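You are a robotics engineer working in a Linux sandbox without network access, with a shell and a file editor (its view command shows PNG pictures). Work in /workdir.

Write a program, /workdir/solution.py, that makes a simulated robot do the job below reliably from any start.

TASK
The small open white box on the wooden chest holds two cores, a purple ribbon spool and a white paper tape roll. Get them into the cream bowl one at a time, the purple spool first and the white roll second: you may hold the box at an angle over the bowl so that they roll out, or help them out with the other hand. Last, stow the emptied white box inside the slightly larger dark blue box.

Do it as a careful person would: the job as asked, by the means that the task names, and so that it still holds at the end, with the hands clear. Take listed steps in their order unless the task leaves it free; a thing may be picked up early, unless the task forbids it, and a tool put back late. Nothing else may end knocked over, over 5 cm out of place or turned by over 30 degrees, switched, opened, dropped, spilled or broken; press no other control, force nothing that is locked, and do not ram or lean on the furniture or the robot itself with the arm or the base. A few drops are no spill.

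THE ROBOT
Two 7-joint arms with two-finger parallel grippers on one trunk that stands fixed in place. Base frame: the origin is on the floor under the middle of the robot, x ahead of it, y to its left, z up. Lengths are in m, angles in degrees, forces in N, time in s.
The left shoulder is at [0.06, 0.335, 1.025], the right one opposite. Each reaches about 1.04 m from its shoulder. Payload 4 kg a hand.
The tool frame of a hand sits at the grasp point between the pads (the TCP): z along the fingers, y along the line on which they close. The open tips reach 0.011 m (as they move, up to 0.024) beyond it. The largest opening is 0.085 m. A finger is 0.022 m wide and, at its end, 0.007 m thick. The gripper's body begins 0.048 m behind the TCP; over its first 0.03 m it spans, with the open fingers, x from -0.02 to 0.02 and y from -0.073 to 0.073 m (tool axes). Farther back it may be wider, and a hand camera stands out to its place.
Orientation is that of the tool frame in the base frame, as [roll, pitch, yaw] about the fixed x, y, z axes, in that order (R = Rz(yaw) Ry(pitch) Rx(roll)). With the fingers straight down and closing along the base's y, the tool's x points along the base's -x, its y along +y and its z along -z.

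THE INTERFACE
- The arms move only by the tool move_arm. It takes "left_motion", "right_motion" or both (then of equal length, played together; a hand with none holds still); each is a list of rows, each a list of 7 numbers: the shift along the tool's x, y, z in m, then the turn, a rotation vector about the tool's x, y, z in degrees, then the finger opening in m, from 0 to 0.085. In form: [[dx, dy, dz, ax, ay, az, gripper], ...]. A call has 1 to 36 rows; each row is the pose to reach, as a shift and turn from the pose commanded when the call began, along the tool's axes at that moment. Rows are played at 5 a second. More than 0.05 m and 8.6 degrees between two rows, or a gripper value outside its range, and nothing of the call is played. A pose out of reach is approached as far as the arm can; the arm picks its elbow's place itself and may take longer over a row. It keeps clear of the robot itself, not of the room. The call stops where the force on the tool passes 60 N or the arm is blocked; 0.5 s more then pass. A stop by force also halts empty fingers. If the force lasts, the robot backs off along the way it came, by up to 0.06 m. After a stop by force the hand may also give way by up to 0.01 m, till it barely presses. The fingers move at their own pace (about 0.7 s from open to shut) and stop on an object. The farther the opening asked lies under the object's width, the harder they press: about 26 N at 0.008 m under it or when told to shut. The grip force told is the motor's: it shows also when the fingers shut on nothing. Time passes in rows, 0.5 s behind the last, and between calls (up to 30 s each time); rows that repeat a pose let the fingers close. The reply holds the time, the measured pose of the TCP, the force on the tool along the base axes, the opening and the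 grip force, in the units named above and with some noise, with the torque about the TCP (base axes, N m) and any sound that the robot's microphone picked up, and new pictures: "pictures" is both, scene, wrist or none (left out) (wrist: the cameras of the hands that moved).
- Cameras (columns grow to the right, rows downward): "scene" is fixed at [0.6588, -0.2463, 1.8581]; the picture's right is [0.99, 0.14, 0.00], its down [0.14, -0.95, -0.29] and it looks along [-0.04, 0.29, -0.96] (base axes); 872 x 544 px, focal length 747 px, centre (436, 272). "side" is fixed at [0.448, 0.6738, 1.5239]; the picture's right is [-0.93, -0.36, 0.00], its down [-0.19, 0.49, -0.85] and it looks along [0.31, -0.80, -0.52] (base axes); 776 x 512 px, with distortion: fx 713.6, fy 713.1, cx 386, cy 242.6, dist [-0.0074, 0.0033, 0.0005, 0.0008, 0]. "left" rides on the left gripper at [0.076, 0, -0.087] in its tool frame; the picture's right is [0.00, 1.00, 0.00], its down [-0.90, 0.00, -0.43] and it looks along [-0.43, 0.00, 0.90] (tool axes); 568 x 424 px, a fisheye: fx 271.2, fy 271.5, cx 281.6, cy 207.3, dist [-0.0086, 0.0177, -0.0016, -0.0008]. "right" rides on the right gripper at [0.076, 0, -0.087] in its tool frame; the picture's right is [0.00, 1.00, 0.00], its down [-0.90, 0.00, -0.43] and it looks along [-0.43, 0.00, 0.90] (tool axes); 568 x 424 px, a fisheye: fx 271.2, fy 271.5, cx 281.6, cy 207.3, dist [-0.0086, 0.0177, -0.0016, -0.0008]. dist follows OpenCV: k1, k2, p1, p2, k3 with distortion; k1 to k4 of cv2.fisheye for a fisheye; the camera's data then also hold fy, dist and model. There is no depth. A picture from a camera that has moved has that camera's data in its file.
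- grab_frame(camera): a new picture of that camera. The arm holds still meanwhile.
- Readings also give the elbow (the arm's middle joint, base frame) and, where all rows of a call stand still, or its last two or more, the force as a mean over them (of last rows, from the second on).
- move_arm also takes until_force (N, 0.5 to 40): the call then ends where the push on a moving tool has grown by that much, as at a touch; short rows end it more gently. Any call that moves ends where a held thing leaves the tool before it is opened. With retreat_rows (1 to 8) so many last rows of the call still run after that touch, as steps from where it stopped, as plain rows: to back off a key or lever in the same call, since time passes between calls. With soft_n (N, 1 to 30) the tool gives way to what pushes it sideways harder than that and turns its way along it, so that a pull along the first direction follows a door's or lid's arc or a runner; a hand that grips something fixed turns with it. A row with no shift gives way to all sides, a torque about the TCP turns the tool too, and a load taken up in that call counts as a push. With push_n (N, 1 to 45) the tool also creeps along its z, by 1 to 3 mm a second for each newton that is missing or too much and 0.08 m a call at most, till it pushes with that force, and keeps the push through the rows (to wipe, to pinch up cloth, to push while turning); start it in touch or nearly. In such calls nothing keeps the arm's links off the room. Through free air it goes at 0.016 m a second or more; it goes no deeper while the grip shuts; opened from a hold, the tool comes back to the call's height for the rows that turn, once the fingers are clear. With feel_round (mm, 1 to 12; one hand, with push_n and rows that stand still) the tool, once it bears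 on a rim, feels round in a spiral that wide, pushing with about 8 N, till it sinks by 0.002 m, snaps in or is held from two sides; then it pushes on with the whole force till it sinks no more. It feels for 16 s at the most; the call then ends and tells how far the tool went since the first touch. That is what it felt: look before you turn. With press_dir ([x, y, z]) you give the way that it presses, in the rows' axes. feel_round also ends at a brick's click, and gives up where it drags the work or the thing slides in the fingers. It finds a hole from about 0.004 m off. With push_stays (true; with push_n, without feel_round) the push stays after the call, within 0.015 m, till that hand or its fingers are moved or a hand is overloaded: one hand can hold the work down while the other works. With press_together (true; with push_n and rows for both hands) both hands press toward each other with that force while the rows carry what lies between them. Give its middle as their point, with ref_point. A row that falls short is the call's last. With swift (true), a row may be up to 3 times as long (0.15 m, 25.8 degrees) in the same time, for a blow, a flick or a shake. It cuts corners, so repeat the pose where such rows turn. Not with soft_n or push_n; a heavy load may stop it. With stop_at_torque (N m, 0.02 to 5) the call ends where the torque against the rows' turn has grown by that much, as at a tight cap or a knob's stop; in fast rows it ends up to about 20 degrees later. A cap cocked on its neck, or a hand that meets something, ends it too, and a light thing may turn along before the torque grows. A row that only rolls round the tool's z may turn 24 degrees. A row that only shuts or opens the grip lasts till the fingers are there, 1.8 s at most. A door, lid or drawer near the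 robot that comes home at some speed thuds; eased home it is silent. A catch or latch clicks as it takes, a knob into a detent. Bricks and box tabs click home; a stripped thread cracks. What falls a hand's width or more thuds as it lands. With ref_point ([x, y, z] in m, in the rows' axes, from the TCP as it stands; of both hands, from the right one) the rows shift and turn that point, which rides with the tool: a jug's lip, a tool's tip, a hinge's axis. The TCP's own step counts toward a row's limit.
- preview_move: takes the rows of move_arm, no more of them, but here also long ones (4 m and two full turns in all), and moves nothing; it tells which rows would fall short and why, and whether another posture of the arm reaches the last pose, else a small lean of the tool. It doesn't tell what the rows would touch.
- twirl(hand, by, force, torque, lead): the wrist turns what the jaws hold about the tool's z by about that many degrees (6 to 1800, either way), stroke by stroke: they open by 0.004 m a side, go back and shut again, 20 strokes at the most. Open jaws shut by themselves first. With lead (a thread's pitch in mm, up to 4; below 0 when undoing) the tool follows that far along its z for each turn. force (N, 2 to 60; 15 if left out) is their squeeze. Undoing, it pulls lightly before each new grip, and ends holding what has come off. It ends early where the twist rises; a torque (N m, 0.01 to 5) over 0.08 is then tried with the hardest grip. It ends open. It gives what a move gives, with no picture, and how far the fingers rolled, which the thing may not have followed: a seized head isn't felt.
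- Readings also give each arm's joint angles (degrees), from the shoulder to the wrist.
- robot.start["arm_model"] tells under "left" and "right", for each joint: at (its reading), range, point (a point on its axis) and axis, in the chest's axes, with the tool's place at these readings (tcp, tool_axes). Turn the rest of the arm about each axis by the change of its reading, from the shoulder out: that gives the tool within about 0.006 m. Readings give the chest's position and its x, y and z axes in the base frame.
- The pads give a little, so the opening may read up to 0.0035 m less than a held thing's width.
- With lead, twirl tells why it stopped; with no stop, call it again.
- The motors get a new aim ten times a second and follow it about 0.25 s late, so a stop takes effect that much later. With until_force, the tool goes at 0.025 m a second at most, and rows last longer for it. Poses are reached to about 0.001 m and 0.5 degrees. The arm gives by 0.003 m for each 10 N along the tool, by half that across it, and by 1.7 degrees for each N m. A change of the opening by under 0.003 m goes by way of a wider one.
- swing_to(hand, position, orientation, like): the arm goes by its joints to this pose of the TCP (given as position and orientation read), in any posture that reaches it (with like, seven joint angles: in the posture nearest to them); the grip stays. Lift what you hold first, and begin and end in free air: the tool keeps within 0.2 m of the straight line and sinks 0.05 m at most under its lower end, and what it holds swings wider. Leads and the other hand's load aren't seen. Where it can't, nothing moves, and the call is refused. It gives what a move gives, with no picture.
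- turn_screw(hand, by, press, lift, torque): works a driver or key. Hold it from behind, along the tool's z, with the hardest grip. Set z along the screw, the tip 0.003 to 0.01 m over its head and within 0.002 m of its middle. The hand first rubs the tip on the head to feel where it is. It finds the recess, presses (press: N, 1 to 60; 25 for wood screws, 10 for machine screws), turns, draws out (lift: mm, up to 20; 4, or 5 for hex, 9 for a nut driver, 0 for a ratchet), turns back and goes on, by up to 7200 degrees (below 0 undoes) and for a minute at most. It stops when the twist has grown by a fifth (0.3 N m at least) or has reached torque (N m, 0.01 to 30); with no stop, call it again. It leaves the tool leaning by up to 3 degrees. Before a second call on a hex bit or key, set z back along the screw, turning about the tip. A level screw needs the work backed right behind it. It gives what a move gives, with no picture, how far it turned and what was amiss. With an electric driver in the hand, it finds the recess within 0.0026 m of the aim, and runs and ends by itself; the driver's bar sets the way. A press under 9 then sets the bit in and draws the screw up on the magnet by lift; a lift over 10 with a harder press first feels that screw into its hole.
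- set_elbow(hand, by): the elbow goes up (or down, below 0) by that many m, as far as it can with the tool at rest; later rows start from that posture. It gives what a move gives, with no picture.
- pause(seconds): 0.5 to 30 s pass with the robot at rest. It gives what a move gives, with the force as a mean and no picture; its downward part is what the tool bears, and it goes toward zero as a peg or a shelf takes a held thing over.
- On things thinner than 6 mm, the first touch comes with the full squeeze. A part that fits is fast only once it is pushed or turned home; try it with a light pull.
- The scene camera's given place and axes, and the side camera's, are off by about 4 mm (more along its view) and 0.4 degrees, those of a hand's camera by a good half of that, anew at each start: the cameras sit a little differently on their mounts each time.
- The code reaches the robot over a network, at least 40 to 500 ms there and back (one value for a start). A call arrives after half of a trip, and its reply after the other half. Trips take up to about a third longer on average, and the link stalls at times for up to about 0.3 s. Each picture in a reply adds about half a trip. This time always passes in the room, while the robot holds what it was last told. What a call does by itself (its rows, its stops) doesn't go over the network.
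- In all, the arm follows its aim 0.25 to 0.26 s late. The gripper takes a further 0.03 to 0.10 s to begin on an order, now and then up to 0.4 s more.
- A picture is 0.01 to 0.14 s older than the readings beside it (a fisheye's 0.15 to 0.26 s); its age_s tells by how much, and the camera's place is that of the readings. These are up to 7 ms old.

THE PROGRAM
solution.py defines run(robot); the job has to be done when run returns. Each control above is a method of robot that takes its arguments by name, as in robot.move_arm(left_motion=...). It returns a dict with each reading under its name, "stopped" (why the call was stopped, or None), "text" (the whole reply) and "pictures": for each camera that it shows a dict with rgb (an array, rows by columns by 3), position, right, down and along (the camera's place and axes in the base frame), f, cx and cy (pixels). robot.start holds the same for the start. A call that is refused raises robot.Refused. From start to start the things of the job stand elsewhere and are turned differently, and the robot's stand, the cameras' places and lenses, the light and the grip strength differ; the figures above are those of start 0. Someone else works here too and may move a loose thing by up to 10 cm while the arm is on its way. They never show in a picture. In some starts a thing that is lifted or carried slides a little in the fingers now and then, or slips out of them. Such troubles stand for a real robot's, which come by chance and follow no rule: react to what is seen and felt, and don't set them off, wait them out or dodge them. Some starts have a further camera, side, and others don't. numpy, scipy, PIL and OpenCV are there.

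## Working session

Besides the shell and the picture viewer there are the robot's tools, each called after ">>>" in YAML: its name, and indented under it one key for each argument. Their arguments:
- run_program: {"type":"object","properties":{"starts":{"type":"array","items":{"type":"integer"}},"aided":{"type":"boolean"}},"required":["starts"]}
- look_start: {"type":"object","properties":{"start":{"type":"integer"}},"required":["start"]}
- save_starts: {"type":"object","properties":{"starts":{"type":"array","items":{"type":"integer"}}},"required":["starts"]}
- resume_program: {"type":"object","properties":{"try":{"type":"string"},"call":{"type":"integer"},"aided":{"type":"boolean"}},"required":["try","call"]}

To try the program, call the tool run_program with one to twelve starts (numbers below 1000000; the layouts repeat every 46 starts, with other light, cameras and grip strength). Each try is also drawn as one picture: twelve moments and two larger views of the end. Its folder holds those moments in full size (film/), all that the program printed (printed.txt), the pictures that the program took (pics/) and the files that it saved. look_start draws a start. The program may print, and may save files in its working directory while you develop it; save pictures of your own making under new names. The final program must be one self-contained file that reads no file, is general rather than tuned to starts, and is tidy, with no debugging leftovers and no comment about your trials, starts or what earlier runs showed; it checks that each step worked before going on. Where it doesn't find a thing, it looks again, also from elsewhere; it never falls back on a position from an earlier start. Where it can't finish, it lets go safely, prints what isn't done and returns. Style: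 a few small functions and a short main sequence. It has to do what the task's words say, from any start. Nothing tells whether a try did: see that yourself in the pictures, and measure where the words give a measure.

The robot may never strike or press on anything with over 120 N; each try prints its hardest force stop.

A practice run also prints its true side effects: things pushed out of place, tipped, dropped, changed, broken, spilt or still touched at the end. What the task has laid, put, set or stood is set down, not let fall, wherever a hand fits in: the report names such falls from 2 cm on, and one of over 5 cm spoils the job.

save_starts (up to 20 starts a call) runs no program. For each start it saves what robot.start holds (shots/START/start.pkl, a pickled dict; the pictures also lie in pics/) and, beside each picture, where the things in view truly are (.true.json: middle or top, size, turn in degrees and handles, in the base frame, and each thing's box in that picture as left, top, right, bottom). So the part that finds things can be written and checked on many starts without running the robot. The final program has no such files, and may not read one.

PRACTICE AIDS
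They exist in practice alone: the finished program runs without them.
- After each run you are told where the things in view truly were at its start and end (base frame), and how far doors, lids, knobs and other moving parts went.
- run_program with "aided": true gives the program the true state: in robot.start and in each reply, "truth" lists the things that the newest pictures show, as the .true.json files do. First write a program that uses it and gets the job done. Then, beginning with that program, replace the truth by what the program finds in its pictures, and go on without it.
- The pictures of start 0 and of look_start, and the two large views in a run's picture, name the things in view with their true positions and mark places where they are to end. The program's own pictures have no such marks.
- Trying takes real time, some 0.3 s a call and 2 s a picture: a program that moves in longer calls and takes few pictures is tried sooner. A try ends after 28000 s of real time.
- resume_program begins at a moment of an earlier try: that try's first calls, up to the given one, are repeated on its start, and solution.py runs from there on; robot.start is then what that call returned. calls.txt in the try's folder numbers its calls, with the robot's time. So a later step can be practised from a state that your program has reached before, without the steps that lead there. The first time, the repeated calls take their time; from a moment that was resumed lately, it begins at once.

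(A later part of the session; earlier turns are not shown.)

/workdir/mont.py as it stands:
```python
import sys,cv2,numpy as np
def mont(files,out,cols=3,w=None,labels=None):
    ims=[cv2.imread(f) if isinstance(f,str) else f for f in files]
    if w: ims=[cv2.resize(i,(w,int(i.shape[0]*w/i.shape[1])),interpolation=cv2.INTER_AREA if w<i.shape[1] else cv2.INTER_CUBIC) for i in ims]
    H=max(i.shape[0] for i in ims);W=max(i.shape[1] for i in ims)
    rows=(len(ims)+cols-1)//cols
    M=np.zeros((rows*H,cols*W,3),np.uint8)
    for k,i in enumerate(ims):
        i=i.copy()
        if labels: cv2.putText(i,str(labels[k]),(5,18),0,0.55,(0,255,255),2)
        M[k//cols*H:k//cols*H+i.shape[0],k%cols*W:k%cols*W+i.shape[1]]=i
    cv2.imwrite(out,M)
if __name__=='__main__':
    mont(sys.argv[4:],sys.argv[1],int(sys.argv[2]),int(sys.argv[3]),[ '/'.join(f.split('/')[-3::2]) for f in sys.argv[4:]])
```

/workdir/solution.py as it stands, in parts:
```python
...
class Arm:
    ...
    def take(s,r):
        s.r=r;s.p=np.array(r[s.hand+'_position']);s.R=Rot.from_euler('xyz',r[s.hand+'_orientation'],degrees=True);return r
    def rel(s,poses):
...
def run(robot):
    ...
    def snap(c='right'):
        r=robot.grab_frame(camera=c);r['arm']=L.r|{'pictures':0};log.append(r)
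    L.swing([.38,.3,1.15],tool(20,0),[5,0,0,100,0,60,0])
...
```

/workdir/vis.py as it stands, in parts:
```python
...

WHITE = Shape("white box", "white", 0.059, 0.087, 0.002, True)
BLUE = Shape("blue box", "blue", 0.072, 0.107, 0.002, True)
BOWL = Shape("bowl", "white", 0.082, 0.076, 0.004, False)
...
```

View /workdir/v/a.png

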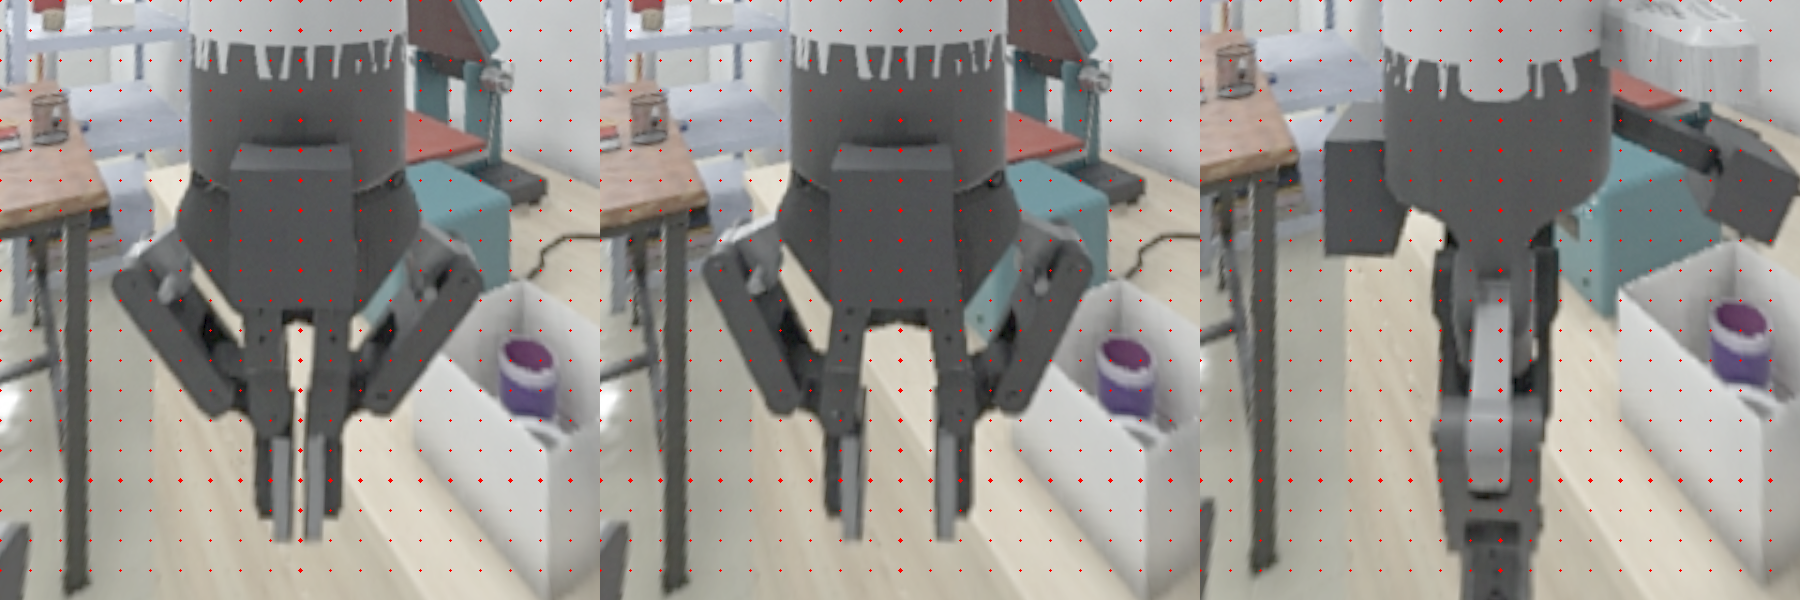

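```bash
cd /workdir; cat > dev.py <<'E'
"""Lifts two cores out of a white box into a bowl, then stows the white box in a blue one."""
import itertools

import cv2
import numpy as np
from scipy.spatial.transform import Rotation as Rot

CHEST_TOP = 0.85
UP = np.array([0.0, 0.0, 1.0])
OPEN = 0.085
TIP = 0.023
CAMERA_AT, CAMERA_LOOKS = np.array([0.076, 0, -0.087]), np.array([-0.43, 0, 0.9])
HAND_LENGTH, WRIST_REACH = 0.31, 0.722
RNG = np.random.default_rng(0)


class Trouble(Exception):
    """A step did not work out."""


def spin(axis, degrees):
    return Rot.from_euler(axis, degrees, degrees=True)


def leaning(lean, heading):
    """Fingers down, tipped forward by lean towards heading, camera on the upper side."""
    return spin("z", heading) * spin("y", -lean) * spin("x", 180)


def bearing(vector):
    return np.degrees(np.arctan2(vector[1], vector[0]))


class Pose:
    def __init__(self, at=(0, 0, 0), turn=Rot.identity()):
        self.at, self.turn = np.array(at, float), turn

    def __mul__(self, other):
        return Pose(self(other.at), self.turn * other.turn)

    def __add__(self, shift):
        return Pose(self.at + shift, self.turn)

    def __call__(self, points):
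        return self.turn.apply(points) + self.at

    def inv(self):
        return Pose(-self.turn.inv().apply(self.at), self.turn.inv())

    def toward(self, other, part):
        turn = Rot.from_rotvec((self.turn.inv() * other.turn).as_rotvec() * part)
        return Pose(self.at + (other.at - self.at) * part, self.turn * turn)

    @property
    def axis(self):
        return self.turn.apply(UP)

    @property
    def tilt(self):
        return np.degrees(np.arccos(np.clip(self.axis[2], -1, 1)))


# ---------------------------------------------------------------- seeing

class View:
    """One picture, prepared for matching: edge directions at three blurs, and colour maps."""

    def __init__(self, camera):
        self.camera = camera
        self.eye = np.array(camera["position"], float)
        self.axes = np.array([camera["right"], camera["down"], camera["along"]], float)
        log = np.log(cv2.GaussianBlur(camera["rgb"].astype(np.float32), (0, 0), 0.7) + 25)
        self.edges = edge_fields(log)
        self.tints = tint_maps(log)
        self.free = np.ones(log.shape[:2], np.float32)

    def project(self, points):
        camera = self.camera
        x, y, z = np.moveaxis((points - self.eye) @ self.axes.T, -1, 0)
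        k = camera.get("dist", np.zeros(4))
        if camera.get("model") == "fisheye":
            radius = np.hypot(x, y) + 1e-9
            angle = np.arctan2(radius, z)
            scale = angle * np.polyval([k[3], k[2], k[1], k[0], 1], angle * angle) / radius
        else:
            z = np.maximum(z, 0.01)
            scale = np.polyval([k[1], k[0], 1], np.minimum((x * x + y * y) / (z * z), 1)) / z
        return np.stack([camera["cx"] + camera["f"] * scale * x,
                         camera["cy"] + camera.get("fy", camera["f"]) * scale * y], -1).astype(np.float32)

    def hide(self, points):
        """Leaves out of the matching what lies behind the body that these points span."""
        hull = cv2.convexHull(self.project(points).astype(np.int32))
        cv2.fillConvexPoly(self.free, hull, 0)
        cv2.polylines(self.free, [hull], True, 0, 7)


def edge_fields(log):
    red, green, blue = np.moveaxis(log, 2, 0)
    layers = np.dstack([log.mean(2), 2 * (red - blue), 1.2 * (red + blue - 2 * green)])
    gx, gy = (cv2.Scharr(layers, -1, *order) / 32 for order in ((1, 0), (0, 1)))
    field = np.dstack([(gx * gx - gy * gy).sum(2), 2 * (gx * gy).sum(2)])
    power = np.linalg.norm(field, axis=2)
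    across = np.arctan2(field[..., 1], field[..., 0]) / 2
    rows, columns = np.indices(power.shape, np.float32)
    for step in (1, -1):
        beside = cv2.remap(power, columns + step * np.cos(across), rows + step * np.sin(across), cv2.INTER_LINEAR)
        field[power < beside] = 0
    field /= power[..., None] + 0.02 ** 2
    return [cv2.GaussianBlur(field, (0, 0), blur) * (2.5 * blur) for blur in (6.0, 2.5, 1.0)]


def tint_maps(log):
    light = log.mean(2)
    middle = np.median(light)
    dark = np.clip((middle - 0.6 - light) / 0.3, 0, 1)
    red, blue = (c - np.median(c[light >= middle]) / 2 for c in (log[..., 0] - log[..., 1], log[..., 2] - log[..., 1]))
    return {"white": np.clip((0.2 - np.hypot(red, blue)) / 0.08, 0, 1) * (1 - dark),
            "blue": np.maximum(dark, np.clip((blue - 0.15) / 0.1, 0, 1)),
            "purple": np.clip((np.minimum(red, blue) - 0.02) / 0.08, 0, 1)}


def sample(image, pixels):
    return cv2.remap(image, pixels, None, cv2.INTER_LINEAR)


class Thing:
    """A hollow thing. Its pose is that of the middle of its mouth, z pointing out of the mouth."""
    square = False

    def __init__(self, name, tint, half, height, wall):
        self.name, self.tint, self.half, self.height, self.wall = name, tint, half, height, wall
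        self.pose = None
        part, copies = self.edge_part()
        turns = spin("z", np.arange(copies) * 360 / copies).as_matrix().transpose(0, 2, 1)
        self.points, self.along = ((np.array(part)[:, i:i + 3] @ turns).reshape(-1, 3) for i in (0, 3))
        self.weight = np.tile(np.array(part)[:, 6], copies)
        self.skin = np.array(list(itertools.product(*[(-half / 2, 0, half / 2)] * 2, [-height / 2])))

    def edge_part(self):
        """Rows of (point, direction, weight), and how often they repeat around the axis."""
        return [(radius, 0, 0, 0, 1, 0, 1) for radius in (self.half, self.half - self.wall)], 24

    def visible(self, eyes):
        return np.ones((len(eyes), len(self.points)))

    def gap(self, points, pose=None):
        """How near the points come to the wall."""
        x, y, z = (pose or self.pose).inv()(points).T
        radius = np.maximum(abs(x), abs(y)) if self.square else np.hypot(x, y)
        beside = np.maximum(abs(radius - self.half + self.wall / 2) - self.wall / 2, 0)
        return np.hypot(beside, np.maximum(abs(z + self.height / 2) - self.height / 2, 0)).min()


class Box(Thing):
    square = True

    def edge_part(self):
        half, spots = self.half - self.wall / 2, np.linspace(-0.9, 0.9, 10)
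        rim = [(half, half * s, 0, 0, 1, 0, 1) for s in spots]
        foot = [(half, half * s, -self.height, 0, 1, 0, 0.6) for s in spots[1::2]]
        corner = [(half, half, -self.height * s, 0, 0, 1, 0.6) for s in (0.15, 0.4, 0.65, 0.9)]
        return rim + foot + corner, 4

    def visible(self, eyes):
        flat, depth, eyes = self.points[:, :2], -self.points[:, 2:], eyes[:, None]
        in_mouth = flat + (eyes[..., :2] - flat) * depth / np.maximum(eyes[..., 2:] + depth, 1e-6)
        facing = (abs(flat) > self.half - self.wall) & (eyes[..., :2] * np.sign(flat) > self.half)
        return (abs(in_mouth).max(-1) < self.half) | facing.any(-1)


def match(thing, places, turns, views, level):
    """How well the thing's edges and colour agree with the views (0 to 1), for many poses at once."""
    turns, places, total = turns.as_matrix(), places[:, None], 0
    rows = turns.transpose(0, 2, 1)
    points = thing.points @ rows + places
    for view in views:
        pixels = view.project(points)
        dx, dy = np.moveaxis(view.project(points + 0.001 * thing.along @ rows) - pixels, -1, 0)
        field = sample(view.edges[level], pixels)
        edge = (field[..., 0] * (dy * dy - dx * dx) - field[..., 1] * 2 * dx * dy) / (dx * dx + dy * dy + 1e-9)
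        weight = thing.weight * thing.visible(((view.eye - places) @ turns)[:, 0])
        seen = weight * sample(view.free, pixels)
        support = (np.tanh(1.3 * edge) * seen).sum(1) / (0.8 * seen.sum(1) + 0.2 * weight.sum(1))
        skin = view.project(thing.skin @ rows + places)
        tint = sample(np.maximum(view.tints[thing.tint], 1 - view.free), skin).mean(1)
        total = total + support * (0.5 + np.minimum(tint, 0.5))
    return total / len(views)


def fit(thing, views, guess, reach, rise=0.0, tilt=0.0, yaw=45.0, count=5000):
    """The best pose near the guess, and its match: random trials, of which the best climb on."""
    def unpack(offsets):
        turns = Rot.from_rotvec(offsets[:, 3:] * [1, 1, 0]) * Rot.from_rotvec(offsets[:, 3:] * UP)
        return guess.at + offsets[:, :3], turns * guess.turn

    def rate(offsets, level):
        return match(thing, *unpack(offsets), views, level)

    spread = np.r_[reach, reach, rise, np.radians([tilt, tilt, yaw * thing.square])]
    best = spread * RNG.uniform(-1, 1, (count, 6))
    values = np.concatenate([rate(part, 0) for part in np.array_split(best, 1 + count // 2000)])
    best = best[np.argsort(-values)[:20]]
    step = np.minimum(spread, [0.012, 0.012, 0.008, 0.08, 0.08, 0.15])
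    for level in np.repeat([0, 1, 2], 9):
        trials = best[:, None] + step * RNG.normal(size=(len(best), 40, 6)) * RNG.uniform(size=(len(best), 40, 1))
        trials[:, 0] = best
        values = rate(trials.reshape(-1, 6), level).reshape(len(best), -1)
        best = trials[np.arange(len(best)), values.argmax(1)]
        step = step * 0.89
    places, turns = unpack(best)
    winner = values.max(1).argmax()
    dbg_fit(thing, views, Pose(places[winner], turns[winner]), values.max())  # DBG
    return Pose(places[winner], turns[winner]), values.max()


# ---------------------------------------------------------------- moving

def hand_outline(opening):
    """Points on the gripper's outer edges, in the tool frame."""
    half, points = opening / 2, []
    finger = np.array([(0.011, half, TIP), (0.011, half + 0.007, TIP), (0.011, half + 0.013, TIP - 0.007),
                       (0.014, half + 0.029, -0.024), (0.014, 0.062 + half / 4, -0.067)])
    knuckle = np.array([(0.011, half, TIP), (0.011, half, -0.014), (0.02, half + 0.008, -0.017), (0.02, 0.013, -0.08)])
    block = np.array([(0.04, 0.018, -0.075), (0.058, 0.018, -0.075), (0.058, 0.018, -0.113), (0.045, 0.02, -0.2)])
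    for line in (finger, knuckle, block):
        for a, b in zip(line, line[1:]):
            points.extend(np.linspace(a, b, 2 + int(np.linalg.norm(b - a) / 0.003)))
    return np.concatenate([np.array(points) * [x, y, 1] for x in (1, -1) for y in (1, -1)])


class Arm:
    def __init__(self, robot, hand):
        self.robot, self.hand = robot, hand
        self.shoulder = np.array([0.06, 0.335 if hand == "left" else -0.335, 1.025])
        self.home = Pose(self.shoulder * [1, 0.9, 1] + [0.32, 0, 0.125], leaning(20, 0))
        self.opening = OPEN
        self.note(robot.start)
        self.aim = self.pose

    def note(self, reply):
        self.reply = reply
        self.pose = Pose(reply[self.hand + "_position"], spin("xyz", reply[self.hand + "_orientation"]))

    def unfold(self):
        """Swings to the home pose, in the posture with the elbow up and the wrist's joints mid-range."""
        self.note(self.robot.swing_to(hand=self.hand, position=self.home.at.tolist(), like=[0, -13, 0, 102, 0, 71, 0],
                                      orientation=self.home.turn.as_euler("xyz", degrees=True).tolist()))
        self.aim = self.pose

    def spare(self, pose):
        """How much farther the arm could stretch at this pose."""
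        return WRIST_REACH - np.linalg.norm(pose.at - HAND_LENGTH * pose.axis - self.shoulder)

    def within_reach(self, pose):
        """The pose, leaning away from the shoulder by as much as it takes to reach it."""
        hinge = spin("z", bearing(pose.at - self.shoulder)).apply([0, -1, 0])
        options = [Pose(pose.at, Rot.from_rotvec(hinge * more, degrees=True) * pose.turn) for more in range(45)]
        return next((option for option in options if self.spare(option) > 0), options[-1])

    def go(self, *way, opening=None, pace=1.0, **options):
        """Moves through the poses in straight, eased lines. Returns whether it got to the last one."""
        self.opening = self.opening if opening is None else opening
        poses = []
        for a, b in zip((self.aim,) + way, way):
            size = max(np.linalg.norm(b.at - a.at) / 0.03, (a.turn.inv() * b.turn).magnitude() / 0.093)
            parts = (1 - np.cos(np.linspace(0, np.pi, 3 + int(size / pace))[1:])) / 2
            poses += [a.toward(b, part) for part in parts]
        poses.append(way[-1])
        for first in range(0, len(poses), 36):
            steps = [self.aim.inv() * pose for pose in poses[first:first + 36]]
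            rows = [[*step.at.tolist(), *step.turn.as_rotvec(degrees=True).tolist(), self.opening] for step in steps]
            self.note(self.robot.move_arm(**{self.hand + "_motion": rows}, **options))
            self.aim = self.aim * steps[-1]
            dbg_move(self, options)  # DBG
            if self.reply["stopped"] or np.linalg.norm(self.aim.at - self.pose.at) > 0.005:
                self.aim = self.pose
                return False
        return True

    def must_go(self, *way, **options):
        if not self.go(*way, **options):
            raise Trouble(f"the {self.hand} arm did not get there: {self.reply['stopped'] or 'out of reach'}")

    def fingers(self, opening):
        """Sets the fingers and returns the opening that they come to."""
        self.go(self.aim, opening=opening)
        return self.reply[self.hand + "_opening"]

    def travel(self, pose, opening=None):
        """Goes to a pose over the chest without passing lower than it."""
        rise = max(pose.at[2] - self.aim.at[2], 0)
        over = [self.within_reach(self.aim + UP * rise)] if rise > 0.02 and self.aim.at[2] < CHEST_TOP + 0.18 else []
        self.must_go(*over, pose, opening=opening)

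    def look(self):
        view = View(self.robot.grab_frame(camera=self.hand)["pictures"][self.hand])
        outline = hand_outline(self.opening)
        for side in (1, -1):
            view.hide(self.pose(outline[(outline[:, 1] * side >= 0) & (outline[:, 2] > -0.03)]))
        return view

    def look_at(self, target, distance, aside=0.0):
        """Brings the hand camera before the target, as nearly over it as the arm's reach allows."""
        for lean in range(20, 72, 2):
            turn = leaning(lean, bearing(target - self.shoulder))
            pose = Pose(target - turn.apply(CAMERA_AT + distance * CAMERA_LOOKS + [0, aside, 0]), turn)
            if self.spare(pose) > 0.005:
                break
        self.travel(pose, OPEN)
        return self.look()


# ---------------------------------------------------------------- the job

class Job:
    def __init__(self, robot):
        self.robot = robot
        self.arms = [Arm(robot, "left"), Arm(robot, "right")]
        self.white = Box("white box", "white", 0.059, 0.087, 0.002)
        self.blue = Box("blue box", "blue", 0.072, 0.107, 0.002)
        self.bowl = Thing("bowl", "white", 0.082, 0.076, 0.004)
        self.spool = Thing("purple spool", "purple", 0.0215, 0.052, 0.003)
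        self.roll = Thing("white roll", "white", 0.0285, 0.037, 0.0085)


def standing(thing, at, floor=CHEST_TOP):
    return Pose([at[0], at[1], floor + thing.height])


def survey(job, things):
    view = View(job.robot.grab_frame(camera="scene")["pictures"]["scene"])
    for thing in things:
        loose = thing is job.blue
        thing.pose, _ = fit(thing, [view], standing(thing, (0.78, 0), CHEST_TOP + 0.01 * loose), 0.38, 0.01 * loose, 6 * loose,
                            count=50000)


def find(job, arm, thing):
    loose = thing is job.blue
    for _ in range(4):
        views = [arm.look_at(thing.pose.at, 0.25 if loose else 0.2, aside) for aside in ((0.03, -0.03) if loose else (0,))]
        guess = standing(thing, thing.pose.at, CHEST_TOP + 0.015 * loose)
        pose, value = fit(thing, views, guess, 0.12, 0.015 * loose, 12 * loose, count=20000)
        moved = np.linalg.norm(pose.at - thing.pose.at)
        if value > 0.35:
            thing.pose = pose
            if moved < 0.035:
                return views
    raise Trouble(f"the {thing.name} was not found")


def plan_core_pinch(arm, core, obstacles, least_lean):
    opening, best = core.half + 0.0005, (-np.inf, None)
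    outline = hand_outline(opening)
    ahead = bearing(core.pose.at - arm.shoulder)
    for lean, swerve, side in itertools.product(range(10, 40, 4), range(-60, 61, 5), (1, -1)):
        turn = leaning(lean, ahead + swerve)
        tip = core.pose.at + spin("z", ahead + swerve).apply([0.002, side * (core.half + 0.015) / 2, -0.013])
        pose = Pose(tip - turn.apply(UP * TIP), turn)
        if arm.spare(pose + UP * 0.04) > 0:
            room = min(thing.gap(pose(outline)) for thing in obstacles)
            value = min(room, 0.007) * 1000 - abs(lean - least_lean) / 6 - abs(swerve) / 40
            if value > best[0]:
                best = value, pose
                note = room, lean, swerve, side  # DBG
    print("pinch", note)  # DBG
    return best[1], opening


def move_core(job, arm, core, other, slot):
    views = find(job, arm, job.white)
    for thing in (core, other) if slot > 0 else (core,):
        thing.pose, _ = fit(thing, views, standing(thing, job.white.pose.at, CHEST_TOP + 0.004), 0.04)
    pinch, opening = plan_core_pinch(arm, core, [job.white, other], 16)
    above = arm.within_reach(pinch + UP * 0.07)
    arm.must_go(above, opening=opening)
    fit(core, [arm.look()], core.pose, 0.02)
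    arm.go(pinch + UP * 0.035)
    arm.go(pinch, until_force=4)
    print("held", arm.fingers(0))  # DBG
    held = arm.pose.inv() * core.pose
    height = job.white.pose.at[2] + 0.015 + core.height - core.pose.at[2]
    arm.must_go(arm.aim + UP * 0.04, arm.within_reach(arm.aim + UP * height))
    heading = bearing(job.bowl.pose.at - arm.shoulder)
    turn = spin("z", heading - bearing(pinch.axis)) * core.pose.turn
    spot = job.bowl.pose.at + spin("z", heading).apply([slot, 0, 0])
    down = Pose(standing(core, spot, CHEST_TOP + 0.007).at, turn) * held.inv()
    arm.must_go(arm.within_reach(down + UP * height))
    fit(job.bowl, [arm.look()], job.bowl.pose, 0.05)
    arm.must_go(arm.within_reach(down + UP * 0.03))
    arm.go(arm.within_reach(down + UP * -0.004), until_force=2.5)
    arm.fingers(opening - 0.003)
    arm.must_go(arm.within_reach(arm.aim + UP * 0.07))
    views = find(job, arm, job.bowl)
    core.pose, _ = fit(core, views, standing(core, spot, CHEST_TOP + 0.008), 0.03, 0.005, 10)


def stow_poses(job, side):
    """The white box in the blue box's frame: above it, half in, and with its far edge on the floor."""
    white, blue = job.white, job.blue
    tipped = spin("x", 8 * side)
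    far_rim, far_foot = tipped.apply([[0, -side * white.half, 0], [0, -side * white.half, -white.height]])
    rest = Pose([0, -side * (blue.half - 0.005) - far_rim[1], 0.006 - blue.height - far_foot[2]], tipped)
    return Pose(UP * (white.height + 0.015)), Pose(UP * (white.height - 0.045)), rest


def plan_stow(job):
    best, outline, wide = (-np.inf, None), hand_outline(0.008), hand_outline(0.024)
    quarters = [Pose(turn=spin("z", 90 * k)) for k in range(4)]
    for arm, white_turn, blue_turn in itertools.product(job.arms, quarters, quarters):
        start, goal = job.white.pose * white_turn, job.blue.pose * blue_turn
        swerves = [abs((bearing(p.turn.apply([1, 0, 0])) - bearing(p.at - arm.shoulder) + 180) % 360 - 180) for p in (start, goal)]
        if max(swerves) > 60:
            continue
        for side, lean, along in itertools.product((1, -1), range(15, 66, 5), (0, -0.01, -0.02, -0.03)):
            turn = leaning(lean, 0)
            tip = np.array([along, side * (job.white.half - 0.001), 0.011 * np.sin(np.radians(lean)) - 0.018])
            grip = Pose(tip - turn.apply(UP * TIP), turn)
            way = [goal * pose * grip for pose in stow_poses(job, side)]
            spare = min(arm.spare(pose) for pose in way + [start * grip + UP * 0.05])
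            if spare > 0:
                room = min(job.white.gap((start * grip)(wide[wide[:, 2] < 0.0])), job.bowl.gap((start * grip)(wide)))
                fit_in = job.blue.gap(way[-1](outline))
                value = min(room, 0.005) * 1000 + min(fit_in, 0.004) * 1000 + min(spare, 0.015) * 100 - lean / 10 - max(swerves) / 40 + along * 30
                if value > best[0]:
                    best = value, (arm, start, blue_turn, grip, side)
                    note = arm.hand, side, lean, along, np.round([spare, room, fit_in], 4), np.round(swerves)  # DBG
    print("stow", note)  # DBG
    return best[1]


def stow(job, arm):
    find(job, arm, job.blue)
    chosen = plan_stow(job)[0]
    if chosen is not arm:
        arm.travel(arm.home)
        arm = chosen
        find(job, arm, job.blue)
    find(job, arm, job.white)
    job.arms = [arm]
    arm, start, blue_turn, grip, side = plan_stow(job)
    pinch = start * grip
    arm.must_go(arm.within_reach(pinch + UP * 0.05), opening=0.024)
    fit(job.white, [arm.look()], start, 0.02, yaw=10)
    arm.go(pinch, until_force=4)
    print("held", arm.fingers(0))  # DBG
    goal = job.blue.pose * blue_turn
    above, half_in, rest = (goal * pose for pose in stow_poses(job, side))
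    arm.must_go(arm.within_reach(pinch + UP * (above.at[2] + 0.02 - start.at[2])))
    box, _ = fit(job.white, [arm.look()], arm.pose * grip.inv(), 0.01, 0.01, 8, 8)
    grip = box.inv() * arm.pose
    arm.must_go(arm.within_reach(above * Pose([0, -side * 0.12, 0.02]) * grip))
    view = arm.look()
    view.hide((arm.pose * grip.inv())(job.white.points))
    fit(job.blue, [view], goal, 0.02, 0.01, 4, 10)
    arm.must_go(above * grip)
    view = arm.look()
    box, _ = fit(job.white, [view], arm.pose * grip.inv(), 0.01, 0.01, 8, 8)
    grip = box.inv() * arm.pose
    view.hide(box(job.white.points))
    fit(job.blue, [view], goal, 0.004, 0, 0, 2)
    if arm.go(half_in * grip, until_force=3):
        arm.look()  # DBG
        arm.go(rest * grip, until_force=3)
    arm.look()  # DBG
    arm.fingers(0.009)
    arm.look()  # DBG
    arm.go(arm.aim * Pose(UP * -0.015) + goal.axis * 0.03, arm.within_reach(arm.aim + UP * 0.09))
    views = find(job, arm, job.blue)
    fit(job.white, views, job.blue.pose * Pose(UP * -0.014), 0.015, 0.01, 5, 12)
    arm.travel(arm.home)


def run(robot):
    dbg_start(robot)  # DBG
    job = Job(robot)
    for arm in job.arms:
        arm.unfold()
    survey(job, [job.white, job.bowl, job.blue])
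    arm = min(job.arms, key=lambda arm: np.linalg.norm(job.white.pose.at - arm.shoulder))
    find(job, arm, job.bowl)
    move_core(job, arm, job.spool, job.roll, 0.027)
    move_core(job, arm, job.roll, job.spool, -0.027)
    stow(job, arm)
E
cat > dbg.py <<'E'


import builtins, sys
_log = open("log.txt", "w", buffering=1)
_truth = {}
_n = [0]
_NAMES = {"white box": "small white gift box", "blue box": "small blue gift box", "bowl": "scrap bowl", "purple spool": "purple ribbon spool", "white roll": "white tape roll"}
def print(*a, **k):
    builtins.print(*a, file=_log)
    if _log.tell() and a and isinstance(a[0], str) and (a[0][0].isupper()): builtins.print(*a)
def dbg_start(robot):
    def wrap(name):
        f = getattr(robot, name)
        def g(*a, **k):
            r = f(*a, **k); _n[0] += 1
            for t in r.get("truth", []) or []: _truth[t["name"]] = t
            return r
        setattr(robot, name, g)
    for n in ("move_arm", "grab_frame", "swing_to", "pause", "preview_move"): wrap(n)
def dbg_fit(thing, views, pose, value):
    c = pose(UP * -thing.height / 2); t = _truth.get(_NAMES[thing.name]); o = ""
    if t: o = f"err {np.round(1000 * (c - t['centre'])).astype(int)} tilt* {t['tilt']}" + (f" yawerr {(bearing(pose.turn.apply([1, 0, 0])) - t['yaw'] + 45) % 90 - 45:.1f}" if thing.square else "")
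    print(f"  fit#{_n[0]} {sys._getframe(2).f_code.co_name} {thing.name} v{value:.2f} {np.round(c, 3)} tilt {pose.tilt:.1f} yaw {bearing(pose.turn.apply([1, 0, 0])):.0f}", o)
    v = views[-1]; im = v.camera["rgb"][..., ::-1].copy(); im[v.free < 1] = im[v.free < 1] // 2 + np.uint8([40, 0, 0])
    im = cv2.resize(im, None, fx=1.5, fy=1.5)
    for q in v.project(pose(thing.points))[thing.visible(pose.inv()(v.eye)[None])[0] > 0]:
        cv2.circle(im, tuple(int(x) for x in np.round((q + .5) * 1.5 - .5)), 1, (0, 255, 0), -1)
    cv2.imwrite(f"fit_{_n[0]:03d}_{thing.name.replace(' ', '')}_{value:.2f}.jpg", im)
def dbg_move(arm, options):
    r = arm.reply; h = arm.hand
    extra = [l for l in r["text"].split("\n") if not l.startswith(("t:", "left_", "right_", "chest", "left joints", "right joints"))]
    print(f"mv#{_n[0]} t{r['t']} {h[0]} {np.round(arm.pose.at, 3)} e{np.round(1000 * (arm.pose.at - arm.aim.at)).astype(int)} {np.degrees((arm.pose.turn.inv() * arm.aim.turn).magnitude()):.1f} F{r[h + '_force']} o{r[h + '_opening']} g{r[h + '_gripper_force']} j4:{r[h + '_joint angles'][3]:.0f}", options.get("until_force", ""), *extra)
E
cat > build.sh <<'E'
#!/bin/bash
cd /workdir
if [ "$1" = final ]; then grep -v '# DBG' dev.py > solution.py; else cat dev.py dbg.py > solution.py; fi
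python3 -m py_compile solution.py && wc -l solution.py
E
chmod +x build.sh; ./build.sh
```

```text
517 solution.py
```

>>> run_program:
  starts: [0]
  aided: true

```text
start 0: the program crashed; ended at 40 s after 13 calls; force stops 0; side effects: none; picture: runs/007_start0/film.png
truly, at the start (base frame, m): purple ribbon spool middle [0.667, 0.127, 0.88], turned 180.0 degrees; scrap bowl middle [0.599, -0.077, 0.888], turned -5.0 degrees; white tape roll middle [0.618, 0.078, 0.872], turned 180.0 degrees; small white gift box middle [0.64, 0.1, 0.894], turned 180.0 degrees; small blue gift box middle [0.839, -0.076, 0.911], turned 49.0 degrees; heat press power key middle [0.618, 0.3, 0.88], slid to -0.0 (shut 0.0, open 0.002)
truly, at the end (base frame, m): purple ribbon spool middle [0.674, 0.111, 0.88], turned 175.0 degrees; scrap bowl middle [0.599, -0.077, 0.888], turned -5.0 degrees; white tape roll middle [0.618, 0.078, 0.872], turned -180.0 degrees; small white gift box middle [0.64, 0.1, 0.894], turned -180.0 degrees; small blue gift box middle [0.839, -0.076, 0.911], turned 49.0 degrees; heat press power key middle [0.618, 0.3, 0.88], slid to -0.0 (shut 0.0, open 0.002); top paper chest drawer middle [0.735, 0.07, 0.731], slid to 0.0 (shut 0.0, open 0.453); heat press cord middle [0.949, 0.231, 0.866]; heat press middle [0.788, 0.43, 0.945], turned -90.0 degrees; iron cord middle [0.927, -0.109, 0.867]; heat press plug middle [1.088, 0.17, 0.98], turned -90.0 degrees; second paper chest drawer middle [0.735, 0.07, 0.584], slid to 0.0 (shut 0.0, open 0.453); red wrapping cloth middle [0.704, -0.353, 0.863], its own corners [[0.544, -0.186, 0.862], [0.54, -0.49, 0.866], [0.846, -0.507, 0.864], [0.851, -0.202, 0.863]], 100% lying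 open; heat press lid middle [0.813, 0.49, 1.16], turned to 54.9 degrees (shut 0.0, open 55.0); felted pressing board middle [0.703, -0.35, 0.856], turned -90.0 degrees
truly, parts that move: heat press power key slides from 0 (shut) to 2 (open) mm: -0 at the start, -0 to -0 on the way, -0 at the end; top paper chest drawer slides from 0 (shut) to 453 (open) mm: 0 at the start, 0 to 0 on the way, 0 at the end; heat press lid turns from 0 (shut) to 55 (open) degrees: 54.9 at the start, 54.9 to 54.9 on the way, 54.9 at the end; second paper chest drawer slides from 0 (shut) to 453 (open) mm: 0 at the start, 0 to 0 on the way, 0 at the end
Traceback (most recent call last):
  File "solution.py", line 483, in run
    move_core(job, arm, job.spool, job.roll, 0.027)
    ~~~~~~~~~^^^^^^^^^^^^^^^^^^^^^^^^^^^^^^^^^^^^^^
  File "solution.py", line 384, in move_core
    arm.must_go(arm.aim + UP * 0.04, arm.within_reach(arm.aim + UP * height))
    ~~~~~~~~~~~^^^^^^^^^^^^^^^^^^^^^^^^^^^^^^^^^^^^^^^^^^^^^^^^^^^^^^^^^^^^^^
  File "solution.py", line 283, in must_go
    raise Trouble(f"the {self.hand} arm did not get there: {self.reply['stopped'] or 'out of reach'}")
<run_path>.Trouble: the left arm did not get there: stopped in row 7 (left hand): the held thing left the tool; the commanded pose is now the measured one
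```

```bash
cd /workdir/runs/007_start0; cat log.txt; cat calls.txt | cut -c1-150 | tail -8; python3 ../../mont.py ../../v/a.png 3 600 $(ls fit*.jpg | tail -3) film/09* film/10* film/11*
```

```text
  fit#3 survey white box v0.70 [0.637 0.114 0.894] tilt 0.0 yaw 0 err [-3 14 -1] tilt* 0 yawerr 0.4
  fit#3 survey bowl v0.67 [ 0.596 -0.065  0.888] tilt 0.0 yaw 0 err [-3 12  0] tilt* 0
  fit#3 survey blue box v0.80 [ 0.835 -0.063  0.914] tilt 4.9 yaw 49 err [-4 13  3] tilt* 5 yawerr 0.5
mv#4 t24.8 l [ 0.578 -0.052  1.019] e[0 0 2] 0.5 F[-0.1, 0.5, -0.3] o0.0851 g0.1 j4:69 
  fit#5 find bowl v0.43 [ 0.6   -0.078  0.888] tilt 0.0 yaw 0 err [ 1 -1  0] tilt* 0
mv#6 t27.8 l [0.616 0.12  1.028] e[ 0 -2  0] 0.2 F[0.3, -1.4, -0.3] o0.0851 g0.1 j4:79 
  fit#7 find white box v0.49 [0.64  0.098 0.894] tilt 0.0 yaw 0 err [ 0 -2 -1] tilt* 0 yawerr 0.3
  fit#7 move_core purple spool v0.73 [0.668 0.127 0.88 ] tilt 0.0 yaw 0 err [1 0 0] tilt* 0
  fit#7 move_core white roll v0.79 [0.618 0.077 0.872] tilt 0.0 yaw 0 err [ 0 -1  1] tilt* 0
pinch (np.float64(0.007570883075894768), 18, 30, -1)
mv#8 t31.8 l [0.667 0.108 0.986] e[ 1 -1  1] 0.2 F[0.0, -0.8, 0.2] o0.0226 g0.2 j4:65 
  fit#9 move_core purple spool v0.74 [0.667 0.127 0.88 ] tilt 0.0 yaw 0 err [0 0 0] tilt* 0
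mv#10 t33.8 l [0.665 0.108 0.951] e[-1  0  1] 0.2 F[0.2, 0.2, 0.7] o0.0226 g0.0 j4:70 
mv#11 t36.1 l [0.665 0.108 0.917] e[-1 -1  3] 0.2 F[0.1, 0.2, 0.4] o0.0226 g0.0 j4:73 4
mv#12 t37.6 l [0.665 0.107 0.918] e[-1 -2  3] 0.5 F[-0.5, -0.4, 2.7] o0.0068 g25.6 j4:73 
held 0.0068
mv#13 t39.6 l [0.667 0.108 1.005] e[ 1  0 -8] 0.7 F[0.2, -0.2, 1.7] o0.0 g19.4 j4:64  stopped in row 7 (left hand): the held thing left the tool; the commanded pose is now the measured one
6 27.8 s move_arm
7 28.0 s grab_frame
8 31.8 s move_arm
9 32.0 s grab_frame
10 33.8 s move_arm
11 36.1 s move_arm
12 37.6 s move_arm
13 39.6 s move_arm
```

View /workdir/v/a.png

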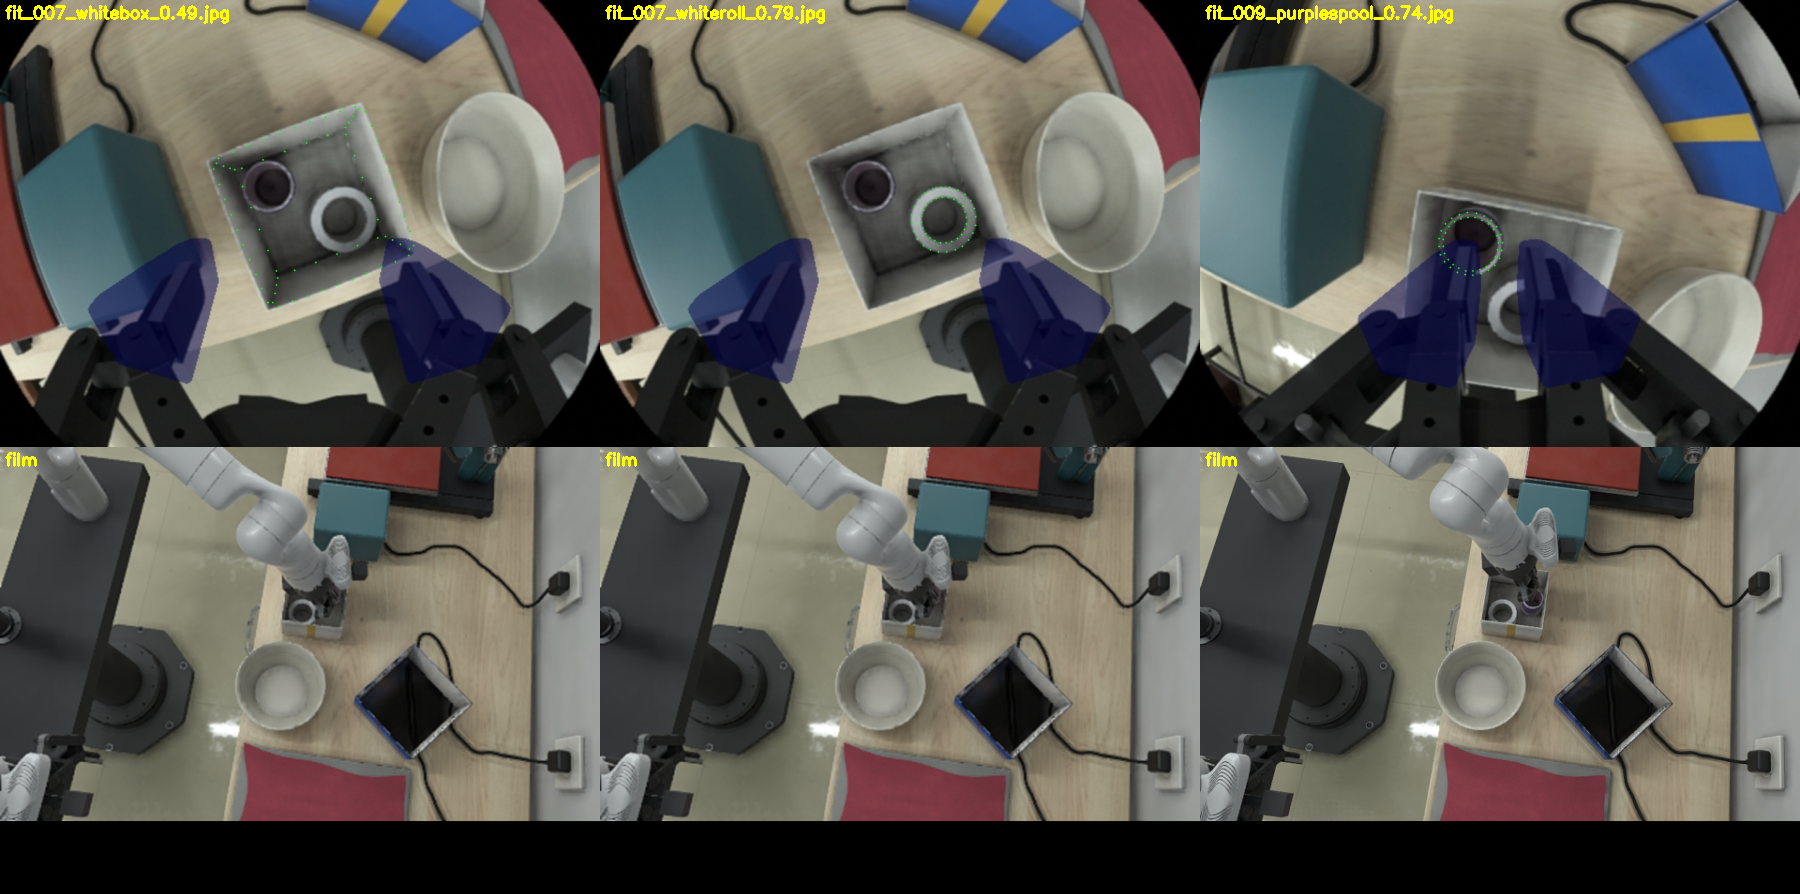

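```bash
cd /workdir; python3 - <<'E'
s=open('dev.py').read()
s=s.replace("side * (core.half + 0.015) / 2, -0.013])","side * (core.half + 0.015) / 2, -0.018])")
s=s.replace("""    print("held", arm.fingers(0))  # DBG
    held =""","""    arm.look()  # DBG
    print("held", arm.fingers(0))  # DBG
    arm.look()  # DBG
    held =""")
s=s.replace("""    arm.must_go(arm.aim + UP * 0.04, arm.within_reach(arm.aim + UP * height))
""","""    arm.must_go(arm.aim + UP * 0.04)
    arm.look()  # DBG
    arm.must_go(arm.within_reach(arm.aim + UP * (height - 0.04)))
""")
open('dev.py','w').write(s)
E
./build.sh
```

```text
521 solution.py
```

>>> run_program:
  starts: [0,1]
  aided: true

```text
start 0: the program crashed; ended at 157 s after 89 calls; force stops 0; side effects: none; picture: runs/008_start0/film.png
truly, at the start (base frame, m): purple ribbon spool middle [0.667, 0.127, 0.88], turned 180.0 degrees; scrap bowl middle [0.599, -0.077, 0.888], turned -5.0 degrees; white tape roll middle [0.618, 0.078, 0.872], turned 180.0 degrees; small white gift box middle [0.64, 0.1, 0.894], turned 180.0 degrees; small blue gift box middle [0.839, -0.076, 0.911], turned 49.0 degrees; heat press power key middle [0.618, 0.3, 0.88], slid to -0.0 (shut 0.0, open 0.002)
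truly, at the end (base frame, m): purple ribbon spool middle [0.62, -0.086, 0.88], turned 126.0 degrees; scrap bowl middle [0.6, -0.071, 0.888], turned -6.0 degrees; white tape roll middle [0.579, -0.057, 0.872], turned 138.0 degrees; small white gift box middle [0.836, -0.078, 0.915], turned -131.0 degrees; small blue gift box middle [0.836, -0.077, 0.912], turned 46.0 degrees; iron cord middle [0.926, -0.113, 0.868]; iron plug middle [1.088, -0.15, 0.98], turned -90.0 degrees; red wrapping cloth middle [0.704, -0.353, 0.863], its own corners [[0.544, -0.186, 0.862], [0.54, -0.49, 0.866], [0.846, -0.507, 0.864], [0.851, -0.202, 0.863]], 100% lying open; felted pressing board middle [0.703, -0.35, 0.856], turned -90.0 degrees; heat press plug middle [1.088, 0.17, 0.98], turned -90.0 degrees; top paper chest drawer middle [0.735, 0.07, 0.731], slid to 0.0 (shut 0.0, open 0.453); iron heat dial middle [0.958, -0.475, 0.937], turned to 0.0 degrees (shut 0.0, open 270.0); heat press cord middle [0.949, 0.231, 0.866]; iron middle [0.958, -0.49, 0.934], turned 90.0 degrees
truly, parts that move: heat press power key slides from 0 (shut) to 2 (open) mm: -0 at the start, -0 to -0 on the way, -0 at the end; top paper chest drawer slides from 0 (shut) to 453 (open) mm: 0 at the start, 0 to 0 on the way, 0 at the end; heat press lid turns from 0 (shut) to 55 (open) degrees: 54.9 at the start, 54.9 to 54.9 on the way, 54.9 at the end; second paper chest drawer slides from 0 (shut) to 453 (open) mm: 0 at the start, 0 to 0 on the way, 0 at the end; iron heat dial turns from 0 (shut) to 270 (open) degrees: 0 at the start, 0 to 0 on the way, 0 at the end
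Traceback (most recent call last):
  File "solution.py", line 489, in run
    stow(job, arm)
    ~~~~^^^^^^^^^^
  File "solution.py", line 474, in stow
    views = find(job, arm, job.blue)
  File "solution.py", line 350, in find
    raise Trouble(f"the {thing.name} was not found")
<run_path>.Trouble: the blue box was not found

start 1: the program crashed; ended at 113 s after 58 calls; force stops 0; side effects: none; picture: runs/008_start1/film.png
truly, at the start (base frame, m): purple ribbon spool middle [0.667, 0.127, 0.88], turned 180.0 degrees; scrap bowl middle [0.64, -0.09, 0.888], turned 180.0 degrees; white tape roll middle [0.618, 0.078, 0.872], turned 180.0 degrees; small white gift box middle [0.64, 0.1, 0.894], turned 180.0 degrees; small blue gift box middle [0.848, 0.041, 0.907], turned 156.0 degrees; heat press power key middle [0.618, 0.3, 0.88], slid to -0.0 (shut 0.0, open 0.002)
truly, at the end (base frame, m): purple ribbon spool middle [0.664, -0.106, 0.88], turned 122.0 degrees; scrap bowl middle [0.64, -0.088, 0.888], turned 179.0 degrees; white tape roll middle [0.62, -0.073, 0.872], turned 150.0 degrees; small white gift box middle [0.606, 0.057, 0.894], turned -170.0 degrees; small blue gift box middle [0.848, 0.041, 0.907], turned 156.0 degrees; heat press power key middle [0.618, 0.3, 0.88], slid to -0.0 (shut 0.0, open 0.002); top paper chest drawer middle [0.735, 0.07, 0.731], slid to 0.0 (shut 0.0, open 0.453); iron cord middle [0.95, -0.11, 0.864]; red wrapping cloth middle [0.705, -0.352, 0.863], its own corners [[0.544, -0.185, 0.862], [0.54, -0.49, 0.866], [0.846, -0.507, 0.864], [0.852, -0.202, 0.863]], 100% lying open; felted pressing board middle [0.703, -0.35, 0.856], turned -90.0 degrees; heat press cord middle [0.949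, 0.231, 0.866]; heat press middle [0.788, 0.43, 0.945], turned -90.0 degrees
truly, parts that move: heat press power key slides from 0 (shut) to 2 (open) mm: -0 at the start, -0 to -0 on the way, -0 at the end; top paper chest drawer slides from 0 (shut) to 453 (open) mm: 0 at the start, 0 to 0 on the way, 0 at the end; second paper chest drawer slides from 0 (shut) to 453 (open) mm: 0 at the start, 0 to 0 on the way, 0 at the end; heat press lid turns from 0 (shut) to 55 (open) degrees: 54.9 at the start, 54.9 to 54.9 on the way, 54.9 at the end
Traceback (most recent call last):
  File "solution.py", line 489, in run
    stow(job, arm)
    ~~~~^^^^^^^^^^
  File "solution.py", line 457, in stow
    arm.must_go(arm.within_reach(above * Pose([0, -side * 0.12, 0.02]) * grip))
    ~~~~~~~~~~~^^^^^^^^^^^^^^^^^^^^^^^^^^^^^^^^^^^^^^^^^^^^^^^^^^^^^^^^^^^^^^^^
  File "solution.py", line 283, in must_go
    raise Trouble(f"the {self.hand} arm did not get there: {self.reply['stopped'] or 'out of reach'}")
<run_path>.Trouble: the left arm did not get there: stopped in row 1 (left hand): the held thing left the tool; the commanded pose is now the measured one
```

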